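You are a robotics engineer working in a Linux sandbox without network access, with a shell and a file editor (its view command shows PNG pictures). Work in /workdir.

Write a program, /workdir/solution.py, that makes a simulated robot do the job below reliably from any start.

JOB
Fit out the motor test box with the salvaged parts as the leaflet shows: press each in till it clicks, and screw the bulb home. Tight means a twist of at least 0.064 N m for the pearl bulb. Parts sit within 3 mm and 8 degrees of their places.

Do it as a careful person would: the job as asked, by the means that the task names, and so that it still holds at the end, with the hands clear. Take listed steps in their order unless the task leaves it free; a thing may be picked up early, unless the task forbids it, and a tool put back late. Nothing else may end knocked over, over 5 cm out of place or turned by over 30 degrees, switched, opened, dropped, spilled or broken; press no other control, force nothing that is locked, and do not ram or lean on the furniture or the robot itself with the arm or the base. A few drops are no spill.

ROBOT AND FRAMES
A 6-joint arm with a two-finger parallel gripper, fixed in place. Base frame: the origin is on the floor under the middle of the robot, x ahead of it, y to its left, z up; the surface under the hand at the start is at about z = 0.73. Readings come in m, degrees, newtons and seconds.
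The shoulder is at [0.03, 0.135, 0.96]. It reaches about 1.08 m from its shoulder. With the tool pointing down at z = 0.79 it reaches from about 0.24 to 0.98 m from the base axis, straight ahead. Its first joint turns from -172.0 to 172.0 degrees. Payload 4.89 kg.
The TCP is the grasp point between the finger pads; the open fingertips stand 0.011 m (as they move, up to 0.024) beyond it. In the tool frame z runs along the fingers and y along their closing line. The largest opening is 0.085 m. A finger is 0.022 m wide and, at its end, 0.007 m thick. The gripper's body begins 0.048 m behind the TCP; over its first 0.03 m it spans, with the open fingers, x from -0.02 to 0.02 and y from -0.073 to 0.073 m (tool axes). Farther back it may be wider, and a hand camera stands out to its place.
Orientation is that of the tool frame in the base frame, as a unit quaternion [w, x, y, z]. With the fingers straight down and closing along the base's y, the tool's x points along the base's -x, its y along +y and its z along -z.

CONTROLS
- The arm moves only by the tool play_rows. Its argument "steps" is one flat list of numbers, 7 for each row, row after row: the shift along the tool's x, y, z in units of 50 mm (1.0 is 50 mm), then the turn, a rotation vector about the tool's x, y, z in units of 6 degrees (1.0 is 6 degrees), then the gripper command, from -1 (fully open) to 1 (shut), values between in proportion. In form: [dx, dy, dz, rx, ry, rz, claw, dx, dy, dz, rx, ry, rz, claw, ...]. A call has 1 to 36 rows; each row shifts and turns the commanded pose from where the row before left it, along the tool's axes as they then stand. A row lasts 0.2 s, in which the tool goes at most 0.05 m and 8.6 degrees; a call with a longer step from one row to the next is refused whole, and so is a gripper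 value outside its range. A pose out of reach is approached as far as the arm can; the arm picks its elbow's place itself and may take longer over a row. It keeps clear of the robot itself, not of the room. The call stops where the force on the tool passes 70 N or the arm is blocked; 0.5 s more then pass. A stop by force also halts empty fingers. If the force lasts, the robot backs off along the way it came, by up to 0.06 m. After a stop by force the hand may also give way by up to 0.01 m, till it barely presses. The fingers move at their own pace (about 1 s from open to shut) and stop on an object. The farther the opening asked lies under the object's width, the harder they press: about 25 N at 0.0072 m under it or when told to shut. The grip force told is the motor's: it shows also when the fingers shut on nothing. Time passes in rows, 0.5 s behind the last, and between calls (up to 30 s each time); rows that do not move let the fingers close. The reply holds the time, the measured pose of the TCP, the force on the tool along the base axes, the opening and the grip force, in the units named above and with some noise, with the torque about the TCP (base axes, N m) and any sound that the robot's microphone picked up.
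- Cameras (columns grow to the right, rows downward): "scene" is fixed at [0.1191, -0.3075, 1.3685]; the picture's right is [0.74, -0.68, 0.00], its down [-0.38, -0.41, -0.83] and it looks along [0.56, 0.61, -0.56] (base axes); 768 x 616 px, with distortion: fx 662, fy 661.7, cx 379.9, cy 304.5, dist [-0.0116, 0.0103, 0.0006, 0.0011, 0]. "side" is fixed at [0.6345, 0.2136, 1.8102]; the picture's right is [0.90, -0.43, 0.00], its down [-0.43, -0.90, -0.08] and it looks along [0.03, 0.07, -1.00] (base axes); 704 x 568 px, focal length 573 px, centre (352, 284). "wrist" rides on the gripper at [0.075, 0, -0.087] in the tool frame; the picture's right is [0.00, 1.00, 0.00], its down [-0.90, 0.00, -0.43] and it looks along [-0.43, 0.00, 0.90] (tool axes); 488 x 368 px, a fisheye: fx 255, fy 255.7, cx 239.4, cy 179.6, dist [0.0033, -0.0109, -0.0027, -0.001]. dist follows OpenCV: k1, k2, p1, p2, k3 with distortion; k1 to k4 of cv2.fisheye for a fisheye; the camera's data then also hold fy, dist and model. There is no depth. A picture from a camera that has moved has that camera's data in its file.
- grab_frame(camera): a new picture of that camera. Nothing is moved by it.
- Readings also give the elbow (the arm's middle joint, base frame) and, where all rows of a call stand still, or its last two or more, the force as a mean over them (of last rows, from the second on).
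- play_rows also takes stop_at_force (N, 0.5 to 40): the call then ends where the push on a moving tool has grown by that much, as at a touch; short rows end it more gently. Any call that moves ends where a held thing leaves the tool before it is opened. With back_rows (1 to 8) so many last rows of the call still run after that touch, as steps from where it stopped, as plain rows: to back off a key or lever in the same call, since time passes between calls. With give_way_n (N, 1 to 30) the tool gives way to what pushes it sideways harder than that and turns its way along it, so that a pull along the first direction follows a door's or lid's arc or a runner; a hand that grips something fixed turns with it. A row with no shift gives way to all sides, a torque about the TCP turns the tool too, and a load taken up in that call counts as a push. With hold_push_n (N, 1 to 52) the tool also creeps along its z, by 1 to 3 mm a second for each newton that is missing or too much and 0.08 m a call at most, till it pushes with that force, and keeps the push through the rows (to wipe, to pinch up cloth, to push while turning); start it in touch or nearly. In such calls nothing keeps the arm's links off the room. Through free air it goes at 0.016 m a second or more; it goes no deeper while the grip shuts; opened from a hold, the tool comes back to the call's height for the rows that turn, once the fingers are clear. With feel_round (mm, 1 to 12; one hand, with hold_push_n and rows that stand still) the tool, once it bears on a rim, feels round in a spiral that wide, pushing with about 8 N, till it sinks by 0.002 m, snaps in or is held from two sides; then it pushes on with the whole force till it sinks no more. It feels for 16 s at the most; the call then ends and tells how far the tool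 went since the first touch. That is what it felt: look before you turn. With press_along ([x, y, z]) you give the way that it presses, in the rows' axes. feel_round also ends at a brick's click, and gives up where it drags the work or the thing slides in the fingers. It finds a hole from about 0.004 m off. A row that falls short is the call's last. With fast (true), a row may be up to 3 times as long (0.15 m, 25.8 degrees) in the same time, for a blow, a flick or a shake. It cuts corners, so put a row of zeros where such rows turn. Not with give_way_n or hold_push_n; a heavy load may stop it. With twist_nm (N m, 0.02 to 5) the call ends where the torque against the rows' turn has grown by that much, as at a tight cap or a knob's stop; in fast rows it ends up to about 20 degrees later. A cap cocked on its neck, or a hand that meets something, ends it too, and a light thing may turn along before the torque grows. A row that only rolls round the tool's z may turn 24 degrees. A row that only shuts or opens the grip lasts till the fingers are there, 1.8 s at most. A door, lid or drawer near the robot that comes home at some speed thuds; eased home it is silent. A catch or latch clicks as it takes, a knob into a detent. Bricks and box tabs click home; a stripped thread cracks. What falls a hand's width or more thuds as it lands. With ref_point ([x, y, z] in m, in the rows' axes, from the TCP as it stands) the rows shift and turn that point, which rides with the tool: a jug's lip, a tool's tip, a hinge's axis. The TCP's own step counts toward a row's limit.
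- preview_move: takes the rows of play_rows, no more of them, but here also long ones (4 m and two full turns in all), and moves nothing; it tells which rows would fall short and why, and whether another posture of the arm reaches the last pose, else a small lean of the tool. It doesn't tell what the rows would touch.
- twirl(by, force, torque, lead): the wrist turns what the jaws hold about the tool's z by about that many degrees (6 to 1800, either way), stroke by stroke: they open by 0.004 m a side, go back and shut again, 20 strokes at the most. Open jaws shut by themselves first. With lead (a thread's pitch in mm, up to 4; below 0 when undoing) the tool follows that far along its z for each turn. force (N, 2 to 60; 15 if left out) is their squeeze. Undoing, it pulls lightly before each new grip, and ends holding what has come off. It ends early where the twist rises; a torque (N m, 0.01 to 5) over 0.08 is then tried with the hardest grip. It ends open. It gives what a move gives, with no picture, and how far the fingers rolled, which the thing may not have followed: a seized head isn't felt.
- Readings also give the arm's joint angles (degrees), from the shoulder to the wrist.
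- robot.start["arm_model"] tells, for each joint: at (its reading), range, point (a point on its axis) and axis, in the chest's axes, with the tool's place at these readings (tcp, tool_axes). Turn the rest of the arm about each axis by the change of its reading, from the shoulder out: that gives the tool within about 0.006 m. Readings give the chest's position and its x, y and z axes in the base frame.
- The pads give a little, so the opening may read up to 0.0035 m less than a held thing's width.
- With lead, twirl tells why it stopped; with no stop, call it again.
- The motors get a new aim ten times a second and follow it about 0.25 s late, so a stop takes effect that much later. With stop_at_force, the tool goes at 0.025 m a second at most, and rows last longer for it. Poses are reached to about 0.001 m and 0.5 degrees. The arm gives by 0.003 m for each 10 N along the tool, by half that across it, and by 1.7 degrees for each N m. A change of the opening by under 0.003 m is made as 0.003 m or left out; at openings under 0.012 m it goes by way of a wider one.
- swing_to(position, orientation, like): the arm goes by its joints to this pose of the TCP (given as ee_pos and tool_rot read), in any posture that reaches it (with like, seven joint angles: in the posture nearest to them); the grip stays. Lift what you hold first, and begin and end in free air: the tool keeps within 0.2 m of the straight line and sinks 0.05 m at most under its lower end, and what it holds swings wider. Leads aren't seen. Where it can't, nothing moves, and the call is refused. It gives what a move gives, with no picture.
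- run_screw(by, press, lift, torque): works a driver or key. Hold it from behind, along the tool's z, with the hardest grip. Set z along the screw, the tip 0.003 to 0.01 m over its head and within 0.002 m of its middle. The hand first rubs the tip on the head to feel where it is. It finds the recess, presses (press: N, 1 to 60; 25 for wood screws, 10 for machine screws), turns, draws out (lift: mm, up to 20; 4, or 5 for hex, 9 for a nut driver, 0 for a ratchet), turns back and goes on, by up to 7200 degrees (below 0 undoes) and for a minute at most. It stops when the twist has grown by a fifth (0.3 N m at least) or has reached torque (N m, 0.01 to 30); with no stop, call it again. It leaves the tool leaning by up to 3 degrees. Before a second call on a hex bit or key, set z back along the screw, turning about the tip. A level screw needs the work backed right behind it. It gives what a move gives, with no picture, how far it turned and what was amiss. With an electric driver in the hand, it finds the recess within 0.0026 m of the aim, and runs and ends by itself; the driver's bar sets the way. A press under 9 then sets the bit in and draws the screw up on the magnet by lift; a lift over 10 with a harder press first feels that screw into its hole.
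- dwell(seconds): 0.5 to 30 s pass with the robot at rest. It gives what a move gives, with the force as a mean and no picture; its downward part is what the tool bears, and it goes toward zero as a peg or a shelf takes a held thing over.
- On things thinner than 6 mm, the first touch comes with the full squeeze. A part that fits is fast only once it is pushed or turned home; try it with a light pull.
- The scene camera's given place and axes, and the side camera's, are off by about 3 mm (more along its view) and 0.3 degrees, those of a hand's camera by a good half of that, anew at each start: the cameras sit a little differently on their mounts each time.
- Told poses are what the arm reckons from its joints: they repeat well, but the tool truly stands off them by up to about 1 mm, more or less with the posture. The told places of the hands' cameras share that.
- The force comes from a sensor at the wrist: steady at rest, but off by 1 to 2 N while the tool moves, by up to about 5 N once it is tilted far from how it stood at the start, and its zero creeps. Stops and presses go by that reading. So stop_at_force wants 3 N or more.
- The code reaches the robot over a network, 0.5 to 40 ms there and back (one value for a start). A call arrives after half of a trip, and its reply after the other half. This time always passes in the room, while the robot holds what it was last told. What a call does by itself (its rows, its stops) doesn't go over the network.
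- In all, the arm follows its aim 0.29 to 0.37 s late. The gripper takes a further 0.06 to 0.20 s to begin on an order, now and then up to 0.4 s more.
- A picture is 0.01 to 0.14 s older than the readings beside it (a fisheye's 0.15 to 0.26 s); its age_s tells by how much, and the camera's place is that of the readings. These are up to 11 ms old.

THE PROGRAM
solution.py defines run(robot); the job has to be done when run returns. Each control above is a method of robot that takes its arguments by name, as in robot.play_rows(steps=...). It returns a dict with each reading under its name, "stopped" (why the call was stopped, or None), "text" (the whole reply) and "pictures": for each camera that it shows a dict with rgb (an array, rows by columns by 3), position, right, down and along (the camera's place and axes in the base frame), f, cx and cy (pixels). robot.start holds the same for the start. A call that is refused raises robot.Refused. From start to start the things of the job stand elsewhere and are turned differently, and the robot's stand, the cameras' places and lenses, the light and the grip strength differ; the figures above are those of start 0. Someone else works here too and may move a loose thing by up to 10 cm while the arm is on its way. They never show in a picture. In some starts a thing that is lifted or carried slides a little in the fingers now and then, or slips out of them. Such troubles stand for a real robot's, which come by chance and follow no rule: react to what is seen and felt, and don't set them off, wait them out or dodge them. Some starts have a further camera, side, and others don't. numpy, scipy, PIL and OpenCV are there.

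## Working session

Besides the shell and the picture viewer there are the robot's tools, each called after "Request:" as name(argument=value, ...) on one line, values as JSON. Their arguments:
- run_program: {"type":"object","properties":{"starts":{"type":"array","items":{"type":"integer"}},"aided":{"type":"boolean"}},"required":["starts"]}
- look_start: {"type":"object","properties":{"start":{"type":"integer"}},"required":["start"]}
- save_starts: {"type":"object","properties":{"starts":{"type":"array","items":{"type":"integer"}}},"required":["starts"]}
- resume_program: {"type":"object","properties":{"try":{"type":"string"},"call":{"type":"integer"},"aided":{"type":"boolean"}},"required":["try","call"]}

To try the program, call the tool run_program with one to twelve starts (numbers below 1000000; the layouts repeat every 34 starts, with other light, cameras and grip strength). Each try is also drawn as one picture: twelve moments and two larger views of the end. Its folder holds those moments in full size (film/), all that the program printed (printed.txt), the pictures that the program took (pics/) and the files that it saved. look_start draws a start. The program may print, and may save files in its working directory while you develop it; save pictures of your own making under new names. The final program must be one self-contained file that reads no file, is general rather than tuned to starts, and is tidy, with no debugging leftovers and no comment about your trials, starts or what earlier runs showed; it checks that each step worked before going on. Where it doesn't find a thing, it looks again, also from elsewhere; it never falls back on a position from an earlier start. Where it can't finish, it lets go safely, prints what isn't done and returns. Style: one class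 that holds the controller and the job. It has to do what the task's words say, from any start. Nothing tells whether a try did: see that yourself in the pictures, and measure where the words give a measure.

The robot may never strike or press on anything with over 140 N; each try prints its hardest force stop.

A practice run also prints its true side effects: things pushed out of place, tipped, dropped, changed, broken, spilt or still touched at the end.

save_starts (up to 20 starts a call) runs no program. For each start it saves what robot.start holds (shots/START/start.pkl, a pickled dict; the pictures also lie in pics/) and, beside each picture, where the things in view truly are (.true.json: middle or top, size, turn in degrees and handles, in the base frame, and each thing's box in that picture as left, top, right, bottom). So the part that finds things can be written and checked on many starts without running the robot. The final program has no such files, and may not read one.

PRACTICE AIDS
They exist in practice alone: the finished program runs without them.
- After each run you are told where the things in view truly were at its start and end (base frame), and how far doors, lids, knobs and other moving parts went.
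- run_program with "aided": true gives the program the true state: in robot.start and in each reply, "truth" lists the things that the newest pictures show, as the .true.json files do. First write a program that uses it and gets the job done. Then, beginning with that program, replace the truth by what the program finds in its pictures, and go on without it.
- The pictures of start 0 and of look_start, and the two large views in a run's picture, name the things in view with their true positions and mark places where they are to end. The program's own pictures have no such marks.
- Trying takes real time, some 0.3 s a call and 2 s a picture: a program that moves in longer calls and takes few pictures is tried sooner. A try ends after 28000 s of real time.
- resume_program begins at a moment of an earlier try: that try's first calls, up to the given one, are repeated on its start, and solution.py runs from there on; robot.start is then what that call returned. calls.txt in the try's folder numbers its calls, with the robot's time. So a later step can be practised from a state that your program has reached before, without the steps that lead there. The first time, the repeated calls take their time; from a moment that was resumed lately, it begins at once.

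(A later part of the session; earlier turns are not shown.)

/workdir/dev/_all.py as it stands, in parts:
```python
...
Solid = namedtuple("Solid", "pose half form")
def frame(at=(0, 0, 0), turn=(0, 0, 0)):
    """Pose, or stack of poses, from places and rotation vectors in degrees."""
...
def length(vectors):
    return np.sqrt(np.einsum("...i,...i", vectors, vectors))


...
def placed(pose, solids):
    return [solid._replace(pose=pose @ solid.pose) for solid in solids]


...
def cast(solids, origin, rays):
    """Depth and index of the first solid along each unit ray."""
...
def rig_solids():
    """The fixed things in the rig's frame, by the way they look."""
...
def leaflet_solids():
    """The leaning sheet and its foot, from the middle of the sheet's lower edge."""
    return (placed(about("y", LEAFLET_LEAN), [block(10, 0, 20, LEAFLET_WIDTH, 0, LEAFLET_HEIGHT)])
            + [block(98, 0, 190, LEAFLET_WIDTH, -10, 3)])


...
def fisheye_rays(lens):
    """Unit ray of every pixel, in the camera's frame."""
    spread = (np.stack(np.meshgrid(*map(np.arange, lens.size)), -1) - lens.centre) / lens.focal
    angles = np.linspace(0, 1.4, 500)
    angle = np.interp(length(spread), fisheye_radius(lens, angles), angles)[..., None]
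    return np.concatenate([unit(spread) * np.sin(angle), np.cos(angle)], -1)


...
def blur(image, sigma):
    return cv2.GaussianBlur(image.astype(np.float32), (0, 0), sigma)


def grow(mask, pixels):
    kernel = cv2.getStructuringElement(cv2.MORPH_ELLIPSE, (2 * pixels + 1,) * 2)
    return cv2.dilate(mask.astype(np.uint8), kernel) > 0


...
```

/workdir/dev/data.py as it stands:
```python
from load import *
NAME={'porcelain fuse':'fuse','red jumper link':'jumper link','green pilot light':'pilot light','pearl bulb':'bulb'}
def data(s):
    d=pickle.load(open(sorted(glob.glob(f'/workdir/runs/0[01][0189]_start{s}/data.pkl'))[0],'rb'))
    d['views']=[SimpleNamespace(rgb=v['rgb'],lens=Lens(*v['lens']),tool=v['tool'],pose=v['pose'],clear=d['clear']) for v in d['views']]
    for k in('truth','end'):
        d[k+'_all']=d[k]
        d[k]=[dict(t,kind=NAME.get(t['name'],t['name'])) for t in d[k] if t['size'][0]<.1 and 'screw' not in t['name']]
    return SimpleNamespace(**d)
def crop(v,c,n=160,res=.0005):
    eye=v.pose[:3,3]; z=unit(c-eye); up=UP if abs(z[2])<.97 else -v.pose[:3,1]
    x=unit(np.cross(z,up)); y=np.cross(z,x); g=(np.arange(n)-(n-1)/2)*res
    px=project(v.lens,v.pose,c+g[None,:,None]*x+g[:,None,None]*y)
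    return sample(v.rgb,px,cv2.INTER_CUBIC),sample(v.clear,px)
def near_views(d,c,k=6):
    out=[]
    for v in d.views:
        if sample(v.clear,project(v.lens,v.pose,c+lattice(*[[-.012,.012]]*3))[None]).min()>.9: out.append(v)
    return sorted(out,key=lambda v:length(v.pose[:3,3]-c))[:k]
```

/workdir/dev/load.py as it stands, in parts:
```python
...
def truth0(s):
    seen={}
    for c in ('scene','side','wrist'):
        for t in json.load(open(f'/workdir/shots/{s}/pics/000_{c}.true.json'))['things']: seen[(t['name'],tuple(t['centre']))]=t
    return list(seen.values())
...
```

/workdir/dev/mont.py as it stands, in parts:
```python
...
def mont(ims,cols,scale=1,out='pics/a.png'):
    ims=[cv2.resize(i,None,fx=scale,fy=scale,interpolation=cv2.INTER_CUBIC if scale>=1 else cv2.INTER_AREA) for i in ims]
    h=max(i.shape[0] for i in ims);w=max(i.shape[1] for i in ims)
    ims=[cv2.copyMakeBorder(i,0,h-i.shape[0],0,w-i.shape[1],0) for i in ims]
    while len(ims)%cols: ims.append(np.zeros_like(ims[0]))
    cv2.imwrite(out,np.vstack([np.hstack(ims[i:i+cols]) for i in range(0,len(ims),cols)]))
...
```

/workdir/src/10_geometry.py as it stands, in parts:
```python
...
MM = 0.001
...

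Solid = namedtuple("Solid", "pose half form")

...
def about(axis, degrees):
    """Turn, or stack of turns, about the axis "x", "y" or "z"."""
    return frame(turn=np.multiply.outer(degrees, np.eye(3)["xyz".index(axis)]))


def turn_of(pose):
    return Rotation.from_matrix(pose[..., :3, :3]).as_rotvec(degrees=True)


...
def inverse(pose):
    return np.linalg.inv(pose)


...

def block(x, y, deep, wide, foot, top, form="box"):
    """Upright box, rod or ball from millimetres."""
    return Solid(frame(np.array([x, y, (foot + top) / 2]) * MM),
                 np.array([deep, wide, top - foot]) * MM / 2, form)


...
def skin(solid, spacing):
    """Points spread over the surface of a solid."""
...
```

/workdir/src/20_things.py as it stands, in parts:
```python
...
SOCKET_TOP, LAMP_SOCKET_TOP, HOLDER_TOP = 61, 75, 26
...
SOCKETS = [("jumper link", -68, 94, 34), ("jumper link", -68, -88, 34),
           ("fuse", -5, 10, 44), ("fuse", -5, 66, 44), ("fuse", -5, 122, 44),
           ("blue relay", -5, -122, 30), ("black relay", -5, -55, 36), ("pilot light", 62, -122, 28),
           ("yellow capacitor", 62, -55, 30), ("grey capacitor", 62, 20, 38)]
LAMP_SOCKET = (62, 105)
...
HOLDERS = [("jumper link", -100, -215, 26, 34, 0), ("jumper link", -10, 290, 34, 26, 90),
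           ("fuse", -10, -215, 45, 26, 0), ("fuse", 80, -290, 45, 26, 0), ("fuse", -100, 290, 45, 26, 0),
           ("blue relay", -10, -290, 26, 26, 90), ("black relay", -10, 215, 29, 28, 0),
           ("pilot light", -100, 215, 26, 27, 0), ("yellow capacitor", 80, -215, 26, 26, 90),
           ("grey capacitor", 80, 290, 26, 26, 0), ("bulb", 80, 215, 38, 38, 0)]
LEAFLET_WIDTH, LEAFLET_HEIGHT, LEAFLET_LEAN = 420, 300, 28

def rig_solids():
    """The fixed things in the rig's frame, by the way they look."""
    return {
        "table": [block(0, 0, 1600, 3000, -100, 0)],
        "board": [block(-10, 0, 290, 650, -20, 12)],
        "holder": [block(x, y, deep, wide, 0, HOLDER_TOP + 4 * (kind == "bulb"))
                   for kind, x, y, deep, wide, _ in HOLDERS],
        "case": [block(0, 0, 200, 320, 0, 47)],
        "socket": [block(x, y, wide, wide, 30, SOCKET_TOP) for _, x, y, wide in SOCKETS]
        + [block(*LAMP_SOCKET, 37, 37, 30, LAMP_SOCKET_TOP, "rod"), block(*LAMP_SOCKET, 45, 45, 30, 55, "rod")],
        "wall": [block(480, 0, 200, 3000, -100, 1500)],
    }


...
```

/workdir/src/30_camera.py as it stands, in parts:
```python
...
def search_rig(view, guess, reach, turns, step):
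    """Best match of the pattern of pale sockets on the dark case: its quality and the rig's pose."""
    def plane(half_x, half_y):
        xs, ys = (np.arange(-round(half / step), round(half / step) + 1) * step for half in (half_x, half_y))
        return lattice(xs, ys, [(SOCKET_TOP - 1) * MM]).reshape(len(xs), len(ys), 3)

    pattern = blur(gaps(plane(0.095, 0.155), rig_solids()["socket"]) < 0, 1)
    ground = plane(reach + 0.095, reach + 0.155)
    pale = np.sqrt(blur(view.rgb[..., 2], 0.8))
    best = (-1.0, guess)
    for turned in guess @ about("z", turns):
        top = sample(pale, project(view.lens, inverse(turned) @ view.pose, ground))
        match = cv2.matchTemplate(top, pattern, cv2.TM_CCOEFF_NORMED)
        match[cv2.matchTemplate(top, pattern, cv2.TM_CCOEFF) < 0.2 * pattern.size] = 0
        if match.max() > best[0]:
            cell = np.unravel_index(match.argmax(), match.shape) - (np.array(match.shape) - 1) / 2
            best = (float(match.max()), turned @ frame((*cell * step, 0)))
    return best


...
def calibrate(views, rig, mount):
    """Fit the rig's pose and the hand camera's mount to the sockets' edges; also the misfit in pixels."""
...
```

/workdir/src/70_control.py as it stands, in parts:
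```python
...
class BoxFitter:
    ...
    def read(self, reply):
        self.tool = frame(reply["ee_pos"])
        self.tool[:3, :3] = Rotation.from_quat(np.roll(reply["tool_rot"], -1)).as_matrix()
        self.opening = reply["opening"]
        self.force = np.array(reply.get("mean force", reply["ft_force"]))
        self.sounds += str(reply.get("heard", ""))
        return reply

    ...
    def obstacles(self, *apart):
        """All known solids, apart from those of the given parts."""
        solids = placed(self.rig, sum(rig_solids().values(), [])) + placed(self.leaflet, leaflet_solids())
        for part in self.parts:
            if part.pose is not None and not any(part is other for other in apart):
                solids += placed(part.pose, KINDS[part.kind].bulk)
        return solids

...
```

View /workdir/pics/a.png

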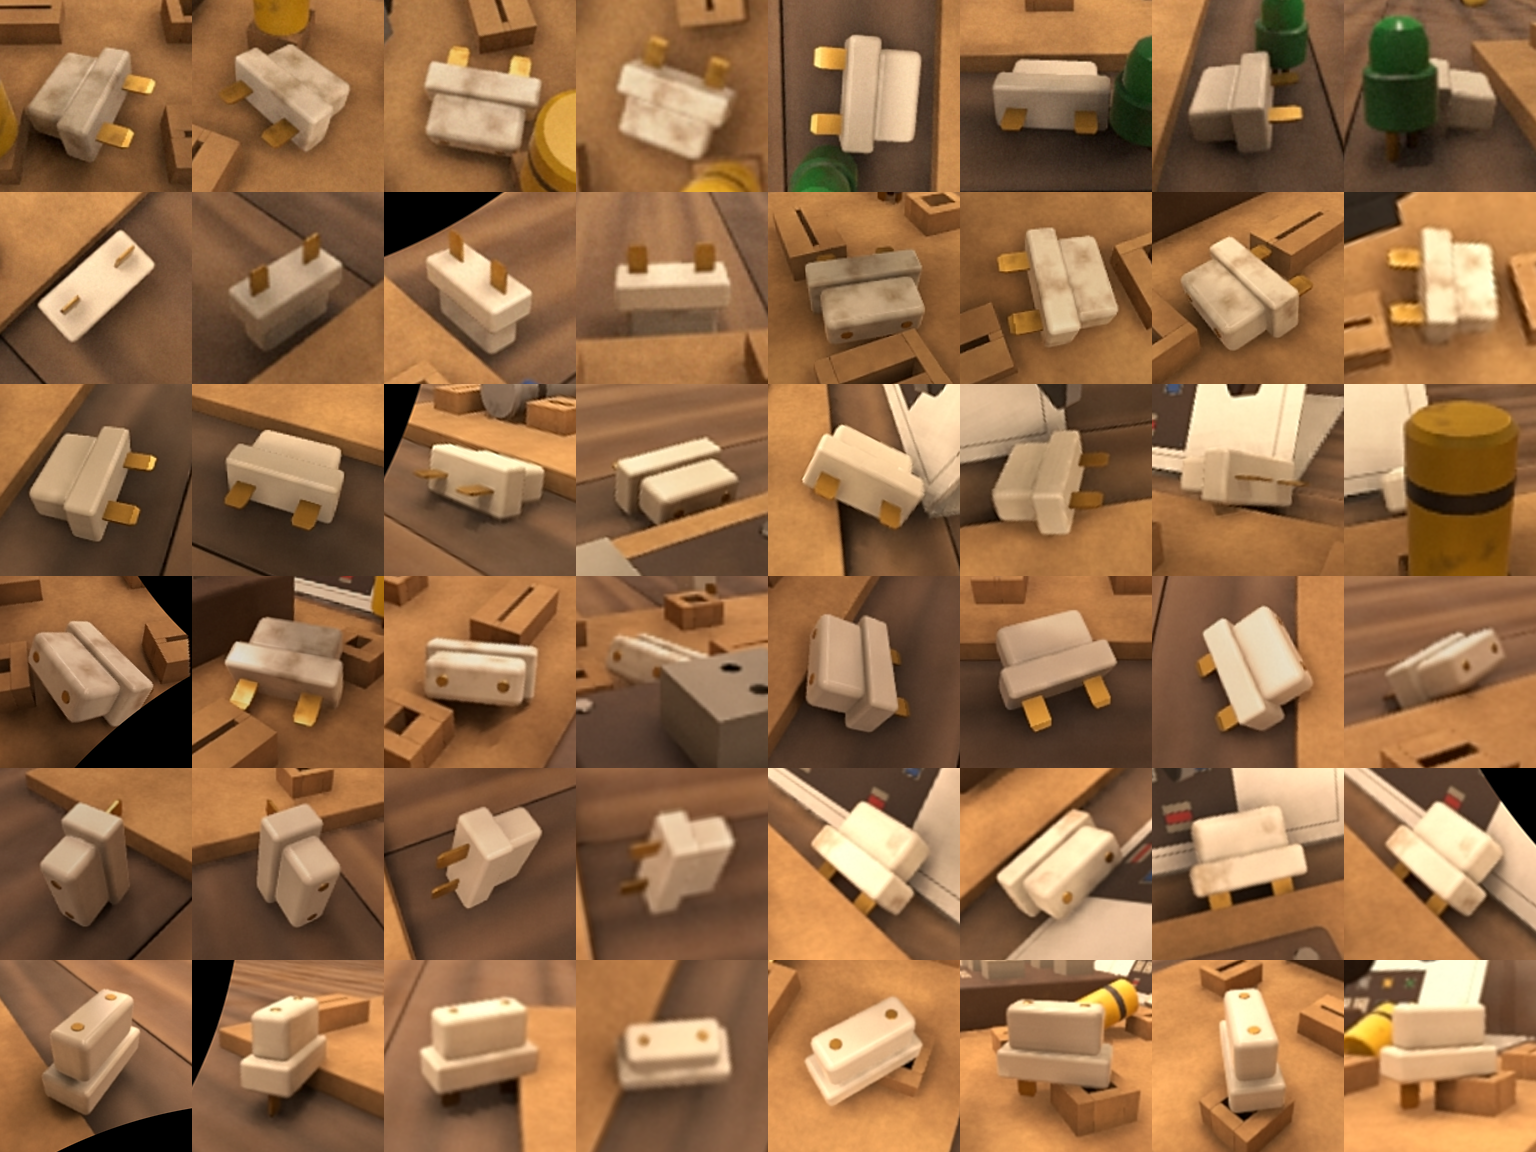

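```bash
cd /workdir && cat > dev/t8.py <<'E'
from data import *
ims=[]
for kind,ss in [('jumper link',[1]),('blue relay',[5,7]),('black relay',[2,6]),('pilot light',[3,6]),('yellow capacitor',[5,6]),('grey capacitor',[6,2]),('bulb',[4,5])]:
  for s in ss:
    d=data(s)
    for t in d.truth:
        if t['kind']==kind:
            c=np.array(t['centre'])
            print(s,t['size'],t['yaw'],t['tilt'],t['foot_top_z'])
            for v in near_views(d,c,4): ims.append(crop(v,c,192,.00045 if kind in('bulb','grey capacitor') else .00035)[0][...,::-1])
mont(ims,8,1)
E
python3 dev/t8.py
```

```text
1 [0.032, 0.013, 0.036] -68.0 90 [0.73, 0.743]
1 [0.032, 0.013, 0.036] -80.0 0 [0.742, 0.778]
5 [0.023, 0.025, 0.038] 76.0 90 [0.742, 0.765]
7 [0.023, 0.025, 0.038] 84.0 90 [0.73, 0.755]
2 [0.029, 0.029, 0.04] -86.0 90 [0.742, 0.771]
6 [0.029, 0.029, 0.04] -113.0 0 [0.742, 0.782]
3 [0.024, 0.024, 0.046] -67.0 90 [0.729, 0.755]
6 [0.024, 0.024, 0.046] 34.0 0 [0.742, 0.788]
5 [0.026, 0.026, 0.056] -153.0 66 [0.734, 0.785]
6 [0.026, 0.026, 0.056] -114.0 0 [0.742, 0.798]
6 [0.034, 0.034, 0.068] 173.0 90 [0.725, 0.769]
2 [0.034, 0.034, 0.068] 131.0 0 [0.73, 0.798]
4 [0.045, 0.045, 0.072] 87.0 0 [0.742, 0.813]
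5 [0.045, 0.045, 0.072] -90.0 0 [0.742, 0.813]
```

View /workdir/pics/a.png

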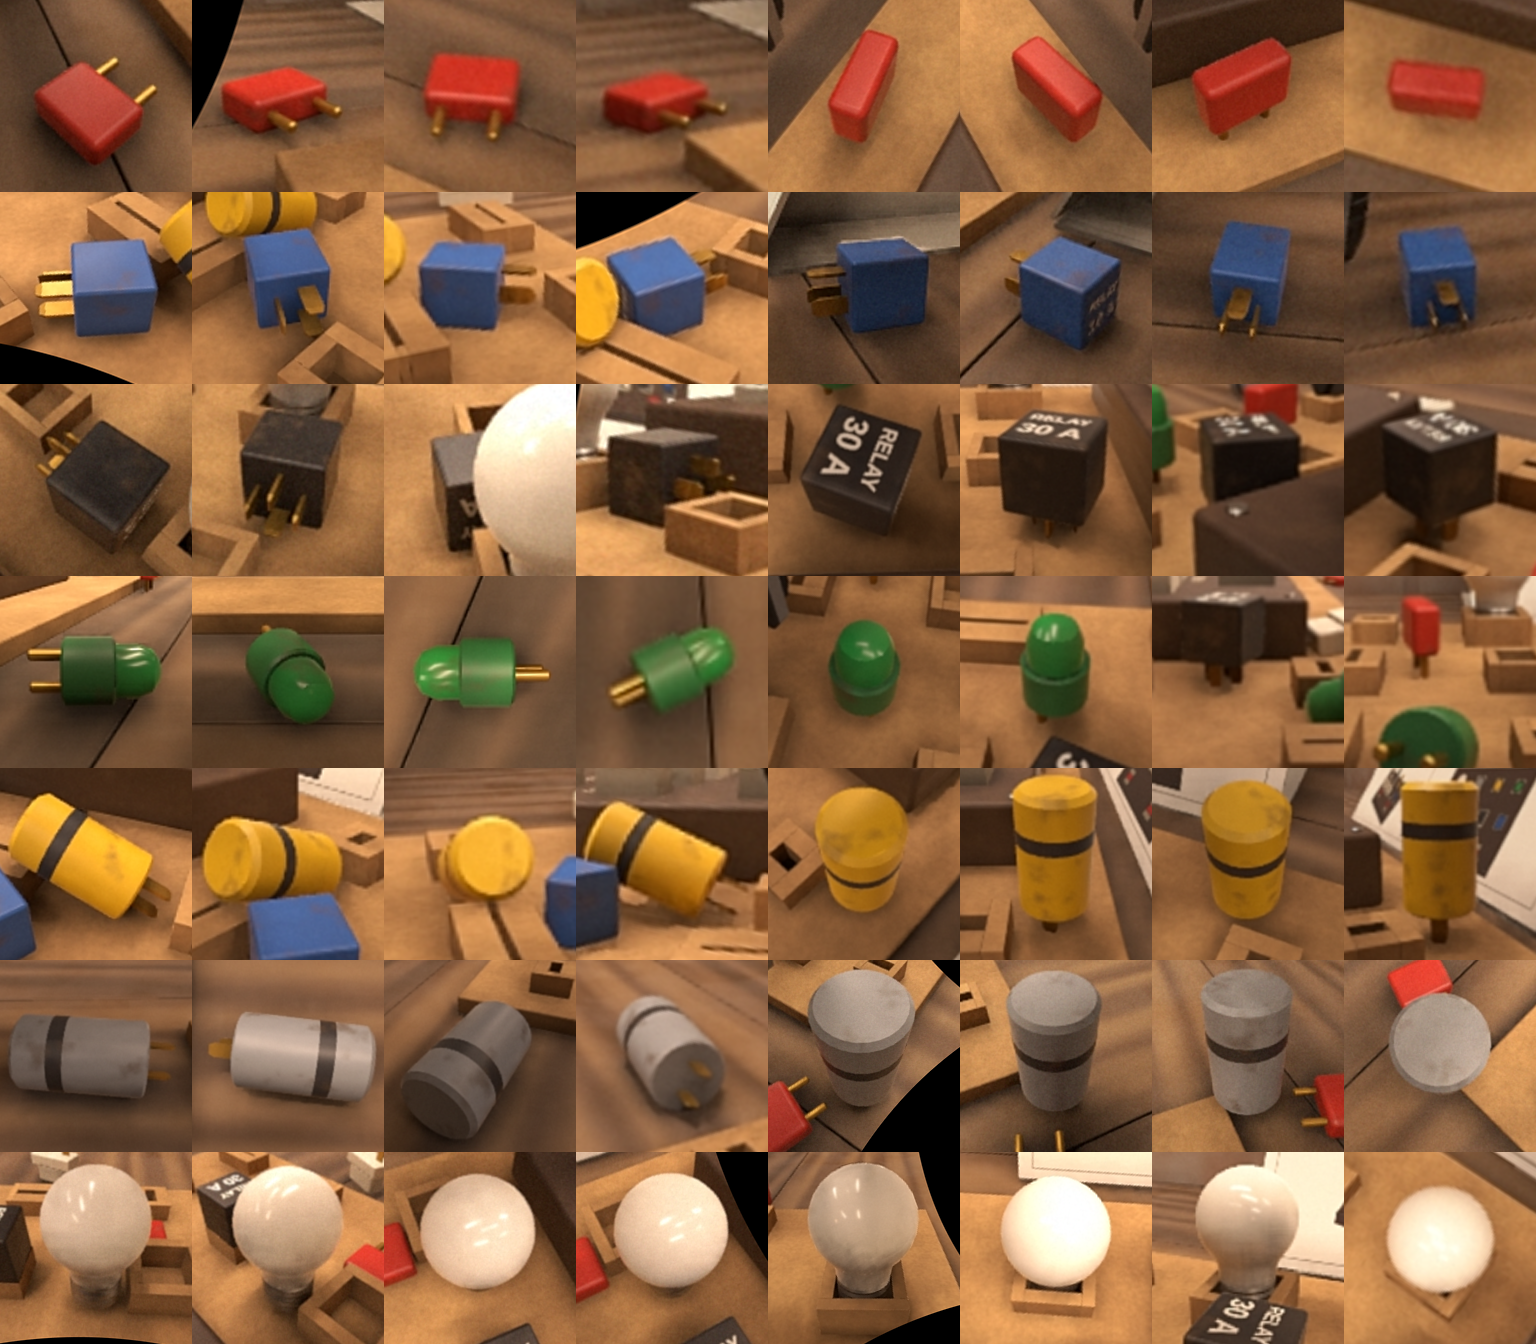

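```bash
cd /workdir && cat > dev/t9.py <<'E'
from data import *
R=[]
for s in range(34):
    d=data(s)
    if s in(2,6,14,23): continue
    rs=rig_solids(); names=[k for k,v in rs.items() for _ in v]+['leaflet']*2
    sol=placed(d.rig,sum(rs.values(),[]))+placed(d.leaflet,leaflet_solids()); n0=len(sol)
    balls=[Solid(frame(t['centre']),np.ones(3)*np.linalg.norm(t['size'])/2*.9,'ball') for t in d.truth]
    for vi,v in enumerate(d.views):
        rays=fisheye_rays(v.lens)[::2,::2]@v.pose[:3,:3].T; eye=v.pose[:3,3]; im=blur(v.rgb,.8)[::2,::2]; cl=v.clear[::2,::2]>.5
        dep,idx=cast(sol+balls,eye,rays)
        lab=np.array(names+['x']*len(balls)+['none'])[idx]
        for k in set(names):
            m=~grow(~((lab==k)&cl&(dep<.45)),2)
            if m.sum()>30:
                p=im[m]; R.append((s,vi,k,np.median(p,0),m.sum(),p[np.random.randint(len(p),size=20)]))
        for i,t in enumerate(d.truth):
            c=np.array(t['centre'])
            if length(c-eye)>.3: continue
            m=(idx==n0+i)&cl&np.isfinite(cast([Solid(frame(c),np.ones(3)*.005,'ball')],eye,rays)[0])
            if m.sum()>6: p=im[m]; R.append((s,vi,t['kind'],np.median(p,0),m.sum(),p[np.random.randint(len(p),size=20)]))
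pickle.dump(R,open('dev/cols.pkl','wb'))
E
time python3 dev/t9.py; python3 -c "import matplotlib; print(matplotlib.__version__)"
cat > dev/t10.py <<'E'
from data import *
R=pickle.load(open('dev/cols.pkl','rb'))
def feat(p):
    l=np.log(p+8); return np.stack([l[...,0]-l[...,1],l[...,1]-l[...,2],l[...,1]],-1)
ref={(s,v):feat(m) for s,v,k,m,n,p in R if k=='board' and n>200}
for k in sorted({r[2] for r in R}):
    a=np.vstack([feat(r[5]) for r in R if r[2]==k]); b=np.vstack([feat(r[5])-ref[r[:2]] for r in R if r[2]==k and r[:2] in ref])
    f=lambda a:' | '.join(' '.join('%5.2f'%x for x in np.percentile(a[:,i],[3,16,50,84,97])) for i in range(3))
    print('%-17s'%k,f(a)); print(' '*17,f(b))
for s in range(0,34):
    a=np.array([ref[k] for k in ref if k[0]==s])
    if len(a):
        g=lambda kind:np.median([feat(r[3]) for r in R if r[2]==kind and r[0]==s],0).round(2)
        print(s,np.median(a,0).round(2),a.std(0).round(2),g('table'),g('grey capacitor'),g('socket'),g('case'))
E
python3 dev/t10.py
```

```text
black relay        0.09  0.17  0.30  0.38  0.43 |  0.11  0.15  0.28  0.42  0.53 |  3.22  3.44  3.73  4.68  5.22
                  -0.26 -0.19 -0.06  0.00  0.06 | -0.38 -0.35 -0.21 -0.08  0.03 | -1.55 -1.33 -1.08 -0.30  0.28
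blue relay        -0.28 -0.20 -0.09  0.00  0.26 | -0.39 -0.35 -0.27 -0.15  0.19 |  3.71  3.91  4.18  4.89  5.25
                  -0.63 -0.56 -0.45 -0.35 -0.12 | -0.89 -0.85 -0.77 -0.65 -0.29 | -1.16 -0.95 -0.69 -0.07  0.29
board              0.30  0.34  0.36  0.39  0.42 |  0.46  0.48  0.50  0.52  0.55 |  4.26  4.63  4.88  5.04  5.18
                  -0.03 -0.01 -0.00  0.02  0.05 | -0.02 -0.01 -0.00  0.01  0.04 | -0.52 -0.15 -0.00  0.10  0.24
bulb              -0.00  0.10  0.19  0.33  0.40 |  0.02  0.15  0.21  0.36  0.49 |  4.33  4.56  5.08  5.44  5.57
                  -0.36 -0.25 -0.18 -0.05  0.01 | -0.48 -0.34 -0.29 -0.13 -0.01 | -0.37 -0.15  0.22  0.46  0.62
case               0.23  0.28  0.33  0.42  0.46 |  0.21  0.24  0.29  0.47  0.54 |  3.57  3.83  4.29  4.55  4.86
                  -0.13 -0.07 -0.03  0.06  0.09 | -0.28 -0.26 -0.21 -0.03  0.04 | -1.20 -1.01 -0.61 -0.36 -0.08
fuse               0.01  0.10  0.19  0.24  0.31 |  0.11  0.18  0.23  0.29  0.37 |  4.51  4.78  5.11  5.43  5.55
                  -0.33 -0.25 -0.18 -0.12 -0.06 | -0.38 -0.31 -0.27 -0.21 -0.13 | -0.33 -0.07  0.27  0.52  0.66
grey capacitor     0.11  0.13  0.17  0.23  0.31 |  0.09  0.12  0.15  0.21  0.29 |  3.65  4.22  4.63  4.97  5.20
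                  -0.26 -0.24 -0.20 -0.14 -0.07 | -0.40 -0.38 -0.34 -0.29 -0.21 | -1.15 -0.52 -0.17  0.17  0.36
holder             0.31  0.34  0.38  0.46  0.54 |  0.44  0.47  0.51  0.62  0.76 |  3.83  4.22  4.72  5.00  5.14
                  -0.04 -0.02  0.01  0.10  0.18 | -0.05 -0.02  0.01  0.12  0.26 | -0.96 -0.62 -0.13  0.09  0.21
jumper link        0.78  0.98  1.21  1.32  1.39 |  0.19  0.23  0.46  0.57  0.66 |  3.19  3.45  3.79  4.39  4.71
                   0.41  0.63  0.85  0.96  1.03 | -0.31 -0.27 -0.03  0.07  0.16 | -1.59 -1.35 -1.08 -0.52 -0.19
leaflet            0.00  0.07  0.15  0.25  0.33 |  0.09  0.14  0.18  0.24  0.28 |  4.02  4.38  5.24  5.47  5.56
                  -0.35 -0.29 -0.21 -0.11 -0.04 | -0.40 -0.36 -0.33 -0.26 -0.22 | -0.85 -0.50  0.35  0.60  0.82
pilot light       -0.77 -0.64 -0.38 -0.19 -0.06 |  0.40  0.54  0.70  0.85  0.91 |  3.73  4.00  4.42  4.87  5.17
                  -1.12 -0.99 -0.73 -0.56 -0.43 | -0.10  0.05  0.20  0.35  0.41 | -1.01 -0.77 -0.46 -0.04  0.22
socket             0.00  0.09  0.17  0.23  0.26 |  0.08  0.18  0.22  0.27  0.31 |  4.31  4.61  5.12  5.41  5.57
                  -0.35 -0.26 -0.19 -0.14 -0.11 | -0.41 -0.32 -0.28 -0.23 -0.19 | -0.51 -0.26  0.21  0.49  0.67
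table              0.27  0.30  0.33  0.35  0.38 |  0.25  0.28  0.33  0.37  0.40 |  4.11  4.36  4.59  4.76  4.92
                  -0.09 -0.06 -0.04 -0.01  0.01 | -0.24 -0.21 -0.17 -0.13 -0.10 | -0.71 -0.50 -0.29 -0.10  0.09
wall               0.22  0.26  0.29  0.33  0.37 |  0.21  0.24  0.27  0.29  0.33 |  4.13  4.47  4.65  4.80  4.92
                  -0.15 -0.11 -0.07 -0.03  0.01 | -0.27 -0.25 -0.23 -0.21 -0.16 | -0.74 -0.42 -0.21  0.03  0.24
yellow capacitor   0.21  0.30  0.38  0.43  0.48 |  0.38  1.01  1.37  1.62  1.74 |  3.77  4.43  4.81  5.16  5.34
                  -0.15 -0.06  0.02  0.07  0.11 | -0.12  0.51  0.87  1.12  1.23 | -1.08 -0.38 -0.05  0.28  0.41
0 [0.35 0.47 4.89] [0.01 0.01 0.15] [0.33 0.3  4.59] [0.19 0.15 4.53] [0.16 0.19 5.18] [0.34 0.27 4.26]
1 [0.36 0.5  4.9 ] [0.02 0.02 0.2 ] [0.32 0.32 4.53] [0.18 0.15 4.26] [0.16 0.22 5.18] [0.32 0.29 4.27]
3 [0.37 0.54 4.9 ] [0.01 0.01 0.15] [0.34 0.36 4.62] [0.14 0.18 4.84] [0.17 0.26 5.19] [0.34 0.33 4.25]
4 [0.37 0.5  4.93] [0.01 0.01 0.13] [0.34 0.32 4.66] [0.2  0.16 4.58] [0.18 0.21 5.18] [0.35 0.28 4.37]
5 [0.36 0.5  4.95] [0.01 0.01 0.08] [0.34 0.32 4.63] [0.15 0.13 4.84] [0.17 0.21 5.18] [0.34 0.28 4.38]
7 [0.36 0.51 4.85] [0.01 0.01 0.11] [0.33 0.34 4.58] [0.22 0.2  4.31] [0.16 0.22 5.13] [0.33 0.28 4.28]
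8 [0.35 0.52 4.95] [0.02 0.01 0.16] [0.32 0.34 4.63] [0.13 0.14 4.79] [0.15 0.23 5.21] [0.32 0.3  4.33]
9 [0.39 0.52 4.83] [0.01 0.01 0.16] [0.37 0.34 4.47] [0.22 0.17 4.43] [0.21 0.23 5.05] [0.37 0.3  4.18]
10 [0.35 0.48 4.87] [0.01 0.01 0.13] [0.32 0.3  4.61] [0.19 0.17 4.3 ] [0.16 0.2  5.15] [0.32 0.27 4.27]
11 [0.37 0.5  4.95] [0.01 0.01 0.16] [0.34 0.33 4.65] [0.16 0.14 4.77] [0.18 0.22 5.11] [0.33 0.29 4.34]
12 [0.35 0.5  4.86] [0.01 0.01 0.15] [0.32 0.32 4.55] [0.15 0.14 4.63] [0.18 0.24 4.96] [0.33 0.3  4.14]
13 [0.35 0.52 4.8 ] [0.02 0.01 0.17] [0.31 0.35 4.43] [0.16 0.18 4.43] [0.16 0.24 4.9 ] [0.32 0.31 4.12]
15 [0.38 0.51 4.92] [0.01 0.01 0.16] [0.35 0.34 4.55] [0.22 0.18 4.51] [0.21 0.25 5.  ] [0.35 0.29 4.32]
16 [0.38 0.5  4.83] [0.01 0.01 0.14] [0.35 0.32 4.6 ] [0.19 0.16 4.57] [0.18 0.22 5.11] [0.35 0.29 4.18]
17 [0.36 0.5  4.86] [0.01 0.01 0.14] [0.33 0.32 4.53] [0.16 0.15 4.65] [0.18 0.24 4.99] [0.33 0.29 4.28]
18 [0.37 0.49 4.86] [0.01 0.01 0.13] [0.35 0.31 4.59] [0.22 0.17 4.45] [0.18 0.21 5.14] [0.35 0.28 4.22]
19 [0.35 0.5  4.95] [0.01 0.   0.12] [0.33 0.32 4.68] [0.18 0.16 4.63] [0.16 0.21 5.18] [0.33 0.29 4.35]
20 [0.34 0.48 4.83] [0.01 0.01 0.16] [0.31 0.3  4.54] [0.13 0.1  4.7 ] [0.15 0.2  5.04] [0.31 0.27 4.19]
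21 [0.39 0.51 4.85] [0.02 0.01 0.16] [0.36 0.34 4.59] [0.16 0.12 4.93] [0.19 0.22 5.15] [0.35 0.29 4.28]
22 [0.33 0.48 5.23] [0.06 0.01 0.12] [0.31 0.31 4.97] [0.16 0.15 4.93] [0.15 0.23 5.28] [0.31 0.27 4.65]
24 [0.4  0.51 4.85] [0.01 0.01 0.16] [0.36 0.33 4.57] [0.23 0.19 4.4 ] [0.2  0.22 5.18] [0.36 0.29 4.3 ]
25 [0.34 0.48 4.97] [0.01 0.01 0.16] [0.31 0.31 4.64] [0.18 0.14 4.46] [0.16 0.21 5.05] [0.32 0.27 4.34]
26 [0.31 0.47 4.89] [0.01 0.01 0.15] [0.29 0.3  4.55] [0.16 0.13 4.54] [0.13 0.19 5.05] [0.3  0.27 4.21]
27 [0.34 0.51 4.91] [0.01 0.01 0.15] [0.32 0.33 4.55] [0.13 0.13 4.74] [0.15 0.21 5.23] [0.32 0.29 4.33]
28 [0.36 0.49 4.85] [0.01 0.01 0.11] [0.33 0.31 4.55] [0.12 0.11 5.01] [0.16 0.2  5.13] [0.32 0.27 4.32]
29 [0.39 0.51 4.83] [0.01 0.01 0.11] [0.35 0.32 4.58] [0.2  0.17 4.56] [0.2  0.24 4.97] [0.35 0.29 4.24]
30 [0.36 0.49 4.94] [0.01 0.01 0.16] [0.33 0.31 4.63] [0.2  0.16 4.5 ] [0.17 0.21 5.21] [0.33 0.27 4.38]
31 [0.36 0.49 4.84] [0.01 0.01 0.12] [0.32 0.31 4.58] [0.13 0.11 4.85] [0.17 0.21 5.07] [0.32 0.28 4.33]
32 [0.35 0.5  4.77] [0.02 0.01 0.15] [0.32 0.33 4.5 ] [0.14 0.11 4.65] [0.16 0.22 5.04] [0.33 0.29 3.99]
33 [0.31 0.46 4.94] [0.01 0.01 0.12] [0.29 0.28 4.68] [0.11 0.09 4.73] [0.12 0.19 5.22] [0.29 0.25 4.42]
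real	0m22.744s
user	0m22.407s
sys	0m0.384s
Traceback (most recent call last):
  File "<string>", line 1, in <module>
    import matplotlib; print(matplotlib.__version__)
    ^^^^^^^^^^^^^^^^^
ModuleNotFoundError: No module named 'matplotlib'
```

```bash
cd /workdir && python3 - <<'E'
import re
p='src/10_geometry.py'; s=open(p).read()
s=s.replace('Solid = namedtuple("Solid", "pose half form")','Solid = namedtuple("Solid", "pose half form colour rounding", defaults=("dark", 0.0))')
s=s.replace('''def block(x, y, deep, wide, foot, top, form="box"):
    """Upright box, rod or ball from millimetres."""
    return Solid(frame(np.array([x, y, (foot + top) / 2]) * MM),
                 np.array([deep, wide, top - foot]) * MM / 2, form)
''','''def block(x, y, deep, wide, foot, top, form="box", colour="dark", rounding=0.0):
    """Upright box, rod or ball from millimetres."""
    return Solid(frame(np.array([x, y, (foot + top) / 2]) * MM),
                 np.array([deep, wide, top - foot]) * MM / 2, form, colour, rounding * MM)
''')
open(p,'w').write(s)
p='src/20_things.py'; s=open(p).read()
i=s.index('def rig_solids')
s=s[:i].rstrip()+'''

SOCKET_SOLIDS = ([block(x, y, wide, wide, 30, SOCKET_TOP, "box", "pale") for _, x, y, wide in SOCKETS]
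                 + [block(*LAMP_SOCKET, 37, 37, 30, LAMP_SOCKET_TOP, "rod", "pale"),
                    block(*LAMP_SOCKET, 45, 45, 30, 55, "rod", "pale")])
HOLDER_SOLIDS = [block(x, y, deep, wide, 0, HOLDER_TOP + 4 * (kind == "bulb"), "box", "wood")
                 for kind, x, y, deep, wide, _ in HOLDERS]
GROUND_SOLIDS = [block(0, 0, 1600, 3000, -100, 0, "box", "table"),
                 block(480, 0, 200, 3000, -100, 1500, "box", "table"),
                 block(-10, 0, 290, 650, -20, 12, "box", "wood"),
                 block(0, 0, 200, 320, 0, 47)]
# The leaning sheet and its foot, from the middle of the sheet's lower edge.
LEAFLET_SOLIDS = [*placed(about("y", LEAFLET_LEAN), [block(10, 0, 20, LEAFLET_WIDTH, 0, LEAFLET_HEIGHT, "box", "pale")]),
                  block(98, 0, 190, LEAFLET_WIDTH, -10, 3, "box", "pale")]


def kind_of_part(body, pins, marks=(), label=None):
    """A kind of part: the solids of its body, of its pins and of the marks on it, and its label."""
    volumes = [solid.half.prod() for solid in body]
    return SimpleNamespace(body=body, pins=pins, marks=list(marks), label=label, bulk=body + pins,
                           colour=body[0].colour, round=body[0].form != "box",
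                           middle=np.average([solid.pose[:3, 3] for solid in body], 0, volumes),
                           points=np.vstack([skin(solid, 0.007) for solid in body + pins]))


def blade(x, y, deep, wide):
    return block(x, y, deep, wide, 0, 12, "box", "brass")


def pin(y):
    return block(0, y, 4, 4, 0, 12, "rod", "brass", 1)


KINDS = {
    "jumper link": kind_of_part([block(0, 0, 13, 32, 12, 36, "box", "red", 2.5)], [pin(-9.5), pin(9.5)]),
    "fuse": kind_of_part([block(0, 0, 44, 20, 12, 23, "box", "pale", 2), block(0, 0, 36, 15, 22, 40.5, "box", "pale", 2.5)],
                         [blade(-13, 0, 8, 1.6), blade(13, 0, 8, 1.6)]),
    "blue relay": kind_of_part([block(0, 0, 25, 23, 12, 38, "box", "blue", 1.2)],
                               [blade(-4, -5, 6.3, 1.2), blade(-4, 5, 6.3, 1.2), blade(6.5, 0, 1.2, 6.3)], label="20 A"),
    "black relay": kind_of_part([block(0, 0, 29, 29, 12, 40, "box", "dark", 1.2)],
                                [blade(8.5, 0, 1.2, 6.3), blade(1, -8, 6.3, 1.2), blade(1, 8, 6.3, 1.2),
                                 blade(-6, 0, 6.3, 1.2)], label="30 A"),
    "pilot light": kind_of_part([block(0, 0, 24, 24, 12, 30, "rod", "green", 1),
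                                 block(0, 0, 19, 19, 20, 46, "rod", "green", 8)], [pin(-6), pin(6)]),
    "yellow capacitor": kind_of_part([block(0, 0, 26, 26, 12, 56, "rod", "yellow", 2)],
                                     [blade(0, -4.5, 6.3, 1.2), blade(0, 4.5, 6.3, 1.2)],
                                     [block(0, 0, 26.4, 26.4, 38, 43, "rod")]),
    "grey capacitor": kind_of_part([block(0, 0, 34, 34, 12, 68, "rod", "pale", 2)],
                                   [blade(0, -7, 6.3, 1.2), blade(0, 7, 6.3, 1.2)],
                                   [block(0, 0, 34.4, 34.4, 45, 51, "rod")]),
    "bulb": kind_of_part([block(0, 0, 45, 45, 26.5, 71.5, "ball", "pale", 22.5),
                          block(0, 0, 29, 29, 20, 40, "rod", "pale", 3)],
                         [block(0, 0, 26, 26, 0, 21, "rod", "table", 3)]),
}


'''
open(p,'w').write(s)
p='src/30_camera.py'; s=open(p).read()
s=s.replace('rig_solids()["socket"]','SOCKET_SOLIDS'); open(p,'w').write(s)
p='src/70_control.py'; s=open(p).read()
s=s.replace('placed(self.rig, sum(rig_solids().values(), [])) + placed(self.leaflet, leaflet_solids())','placed(self.rig, GROUND_SOLIDS + HOLDER_SOLIDS + SOCKET_SOLIDS) + placed(self.leaflet, LEAFLET_SOLIDS)'); open(p,'w').write(s)
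E
cat > dev/t11.py <<'E'
from data import *
out={}
for s in range(34):
    d=data(s); T={t['name']:t for t in d.truth_all+d.end_all+truth0(s)}
    b=T.get('motor test box'); 
    if b is None: print(s,'no box'); continue
    tr=frame((*b['centre'][:2],.73),(0,0,b['yaw']+90))
    def err(r): e=inverse(tr)@r; return np.r_[e[:3,3]*1000,turn_of(e)[2]].round(2)
    n=d.marks[0]
    r,m,mis=calibrate(d.views[:n],d.rig,d.mount)
    r2,m2,mis2=calibrate(d.views,r,m)
    dm=inverse(m2)@m; d0=inverse(m2)@d.mount
    print(s,err(d.rig),err(r),err(r2),'|',(d0[:3,3]*1000).round(1),turn_of(d0).round(2),(dm[:3,3]*1000).round(1),turn_of(dm).round(2))
E
python3 dev/t11.py
```

```text
0 [-0.13  0.01  0.7   0.09] [-0.14 -0.03  0.71 -0.02] [-0.09 -0.08  0.53 -0.03] | [ 0.2 -0.2 -0.3] [-0.06  0.   -0.12] [ 0.   0.  -0.3] [-0.01  0.01  0.01]
1 [-0.2   1.55 -1.35  0.41] [-0.11  1.38 -1.36  0.13] [ 0.04  1.51 -1.54  0.17] | [ 0.2  0.5 -0.3] [ 0.11 -0.   -0.24] [-0.   0.4 -0.3] [ 0.09 -0.03  0.03]
2 [-0.03  0.04 -0.36  0.05] [-0.01  0.   -0.38 -0.07] [-0.08 -0.11 -0.26 -0.05] | [-0.   0.7  0.2] [ 0.16  0.08 -0.03] [ 0.3  0.5 -0. ] [ 0.11 -0.03  0.04]
3 [-0.17 -0.01 -0.26 -0.03] [-0.13 -0.02 -0.25 -0.01] [-0.22 -0.12 -0.2   0.01] | [0.4 0.6 0. ] [ 0.11 -0.07  0.  ] [ 0.1  0.3 -0. ] [ 0.05 -0.    0.01]
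4 [ 0.61  0.17  0.33 -0.14] [0.53 0.33 0.29 0.03] [ 0.64  0.17  0.03 -0.01] | [ 0.4  0.2 -0.2] [ 0.05 -0.09  0.15] [ 0.1  0.2 -0.4] [ 0.02  0.01 -0.  ]
5 [-0.01  0.06 -0.05  0.22] [-0.08 -0.09 -0.06 -0.03] [-0.03 -0.14 -0.09 -0.05] | [ 0.3  0.1 -0.1] [ 0.04  0.02 -0.26] [ 0.2  0.2 -0. ] [ 0.05 -0.02 -0.04]
6 [-0.11 -0.22 -0.18 -0.09] [-0.11 -0.08 -0.18  0.03] [-0.17 -0.05 -0.08 -0.01] | [ 0.5 -0.1 -0.2] [-0.04 -0.13  0.11] [ 0.3  0.1 -0.1] [ 0.01 -0.04 -0.01]
7 [-0.2   0.03  0.24  0.  ] [-0.13  0.07  0.24 -0.01] [-0.21  0.    0.13 -0.01] | [ 0.3  0.8 -0.2] [ 0.15 -0.03  0.03] [ 0.2  0.4 -0.4] [ 0.06 -0.02  0.02]
8 [ 0.27 -0.4   0.41  0.04] [ 0.26 -0.37  0.41 -0.01] [ 0.19 -0.4   0.53 -0.  ] | [-0.1  0.2  0.1] [ 0.04  0.05 -0.01] [-0.   0.2  0.1] [0.04 0.02 0.  ]
9 [ 0.52 -0.09  0.78  0.14] [ 0.49 -0.22  0.76 -0.04] [ 0.4  -0.24  0.7  -0.04] | [-0.   0.9  0.1] [ 0.21  0.07 -0.2 ] [ 0.   0.7 -0.1] [ 0.13  0.01 -0.  ]
10 [ 0.1  -0.31 -0.03  0.03] [ 0.1  -0.31 -0.09  0.01] [ 0.08 -0.34  0.03 -0.01] | [0.1 1.  0.4] [ 0.24 -0.01  0.01] [0.  0.5 0. ] [0.1  0.01 0.01]
11 [-0.08 -0.05  0.55  0.02] [-0.05 -0.12  0.58  0.02] [ 0.16 -0.17  0.1  -0.02] | [ 0.3  0.8 -0.5] [ 0.17 -0.02 -0.05] [ 0.3  0.4 -0.7] [ 0.08 -0.03 -0.03]
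12 [ 0.32 -0.11  0.3   0.27] [ 0.25 -0.2   0.24  0.01] [ 0.26 -0.18  0.17 -0.  ] | [-0.   0.8 -0.1] [ 0.16  0.11 -0.27] [ 0.1  0.3 -0.1] [ 0.06 -0.01 -0.01]
13 [ 0.04 -0.23 -0.02 -0.19] [-0.02 -0.05 -0.07 -0.01] [-0.07 -0.25 -0.01 -0.  ] | [ 0.5 -0.1  0.1] [-0.02 -0.12  0.2 ] [ 0.3 -0.3 -0. ] [-0.07 -0.01  0.02]
14 [-0.02  0.11 -0.8  -0.02] [-0.08  0.14 -0.82  0.02] [-0.21  0.31 -0.37  0.03] | [0.3 0.2 0.5] [ 0.08 -0.1   0.03] [0.2 0.4 0.4] [ 0.1  -0.07 -0.  ]
15 [ 0.94 -0.29 -0.34 -0.12] [ 0.91 -0.36 -0.35 -0.09] [ 0.74 -0.36 -0.16 -0.06] | [0.2 0.3 0.4] [ 0.1  -0.07  0.02] [0.3 0.8 0.4] [ 0.17 -0.06  0.01]
16 [ 0.12  0.22 -0.1   0.25] [ 0.13  0.1  -0.11 -0.02] [ 0.18  0.13 -0.09 -0.03] | [ 0.   0.7 -0. ] [ 0.16  0.07 -0.23] [ 0.   0.4 -0.1] [ 0.09 -0.01 -0.  ]
17 [0.2  1.86 0.34 0.32] [0.18 1.67 0.34 0.07] [ 0.16  1.72 -0.06  0.09] | [0.1 1.5 0. ] [ 0.34  0.03 -0.2 ] [ 0.1  1.3 -0.4] [ 0.26 -0.02  0.05]
18 [0.03 0.1  0.19 0.15] [ 0.06  0.    0.26 -0.04] [ 0.1   0.06  0.1  -0.02] | [-0.1  0.9  0. ] [ 0.19  0.11 -0.17] [ 0.2  0.7 -0.3] [ 0.13 -0.05  0.03]
19 [-0.2   0.17 -0.43 -0.03] [-0.19  0.29 -0.42  0.06] [-0.22  0.33 -0.28  0.03] | [0.3 0.2 0.1] [ 0.05 -0.09  0.05] [0.1 0.3 0.1] [ 0.07 -0.02 -0.02]
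20 [ 0.2  -0.2   0.41 -0.02] [ 0.18 -0.16  0.42 -0.  ] [ 0.25 -0.15  0.1  -0.01] | [ 0.1  0.2 -0.2] [ 0.05 -0.03  0.04] [ 0.1  0.2 -0.3] [ 0.03 -0.02  0.01]
21 [-0.06 -0.14 -0.98  0.1 ] [-0.05 -0.26 -0.96 -0.05] [-0.09 -0.23 -0.92 -0.04] | [0.2 0.4 0.1] [ 0.09  0.   -0.14] [ 0.1  0.1 -0.1] [ 0.01 -0.03  0.02]
22 [-0.24  0.64 -0.47  0.07] [-0.25  0.61 -0.47  0.04] [-0.38  0.54 -0.16  0.03] | [0.3 0.2 0.4] [ 0.05 -0.04 -0.03] [0.2 0.1 0.4] [ 0.03 -0.02  0.01]
23 [ 0.1  -0.4  -0.4  -0.02] [ 0.08 -0.41 -0.41 -0.05] [ 0.16 -0.45 -0.14 -0.06] | [0.4 0.3 0.1] [ 0.09 -0.07 -0.03] [0.1 0.4 0.3] [ 0.11 -0.01 -0.01]
24 [-0.45  0.55 -0.32 -0.09] [-0.43  0.68 -0.33  0.1 ] [-0.35  0.61 -0.35  0.08] | [ 0.1  0.7 -0. ] [ 0.16 -0.06  0.2 ] [0.3 0.6 0.1] [ 0.15 -0.03 -0.02]
25 [-0.58  0.42  0.13  0.2 ] [-0.59  0.34  0.12  0.02] [-0.57  0.21  0.01  0.01] | [ 0.   0.6 -0.1] [ 0.12  0.11 -0.15] [ 0.4  0.3 -0.1] [ 0.06 -0.04 -0.01]
26 [-0.45  0.02  0.61  0.1 ] [-0.45 -0.04  0.62 -0.04] [-0.34 -0.08  0.22 -0.03] | [-0.4 -0.5 -0.4] [-0.12  0.14 -0.08] [ 0.1 -0.4 -0.4] [-0.1  -0.01  0.01]
27 [-0.29 -0.04  0.74  0.06] [-0.28 -0.09  0.75 -0.04] [-0.24 -0.1   0.61 -0.04] | [ 0.   0.3 -0.1] [ 0.06  0.02 -0.09] [-0.   0.1 -0.2] [ 0.02 -0.    0.01]
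28 [ 0.31 -0.12 -0.18  0.04] [ 0.3  -0.1  -0.22 -0.02] [ 0.33 -0.14 -0.32 -0.02] | [ 0.   0.6 -0. ] [ 0.13  0.04 -0.04] [-0.   0.2 -0.2] [0.04 0.01 0.01]
29 [-0.21 -0.22  0.05 -0.38] [-0.22  0.07  0.04  0.01] [-0.2   0.04 -0.05  0.02] | [ 0.5 -0.3 -0.3] [-0.08 -0.22  0.35] [ 0.3 -0.  -0. ] [-0.   -0.04 -0.01]
30 [0.26 0.08 0.07 0.32] [ 0.22 -0.13  0.03 -0.02] [ 0.06 -0.07  0.29  0.  ] | [-0.2  0.4  0.1] [ 0.09  0.12 -0.25] [-0.1 -0.1  0.1] [-0.03  0.    0.03]
31 [ 0.08 -0.46  0.05 -0.61] [0.16 0.01 0.08 0.01] [-0.21  0.09  0.2   0.  ] | [-0.1  0.5  0.2] [ 0.02 -0.15  0.62] [0.1 0.2 0.1] [-0.02 -0.03  0.01]
32 [-0.56  0.1   0.09  0.02] [-0.49  0.05  0.15  0.01] [-0.49  0.02  0.17 -0.  ] | [-0.7  0.4 -0.1] [0.07 0.17 0.01] [ 0.1  0.3 -0.2] [ 0.05 -0.01 -0.  ]
33 [ 0.62  0.18 -0.11  0.13] [ 0.55  0.09 -0.13 -0.01] [0.43 0.11 0.21 0.01] | [-0.5  0.4  0.3] [ 0.1   0.16 -0.11] [0.  0.4 0.2] [ 0.1  -0.01  0.01]
```

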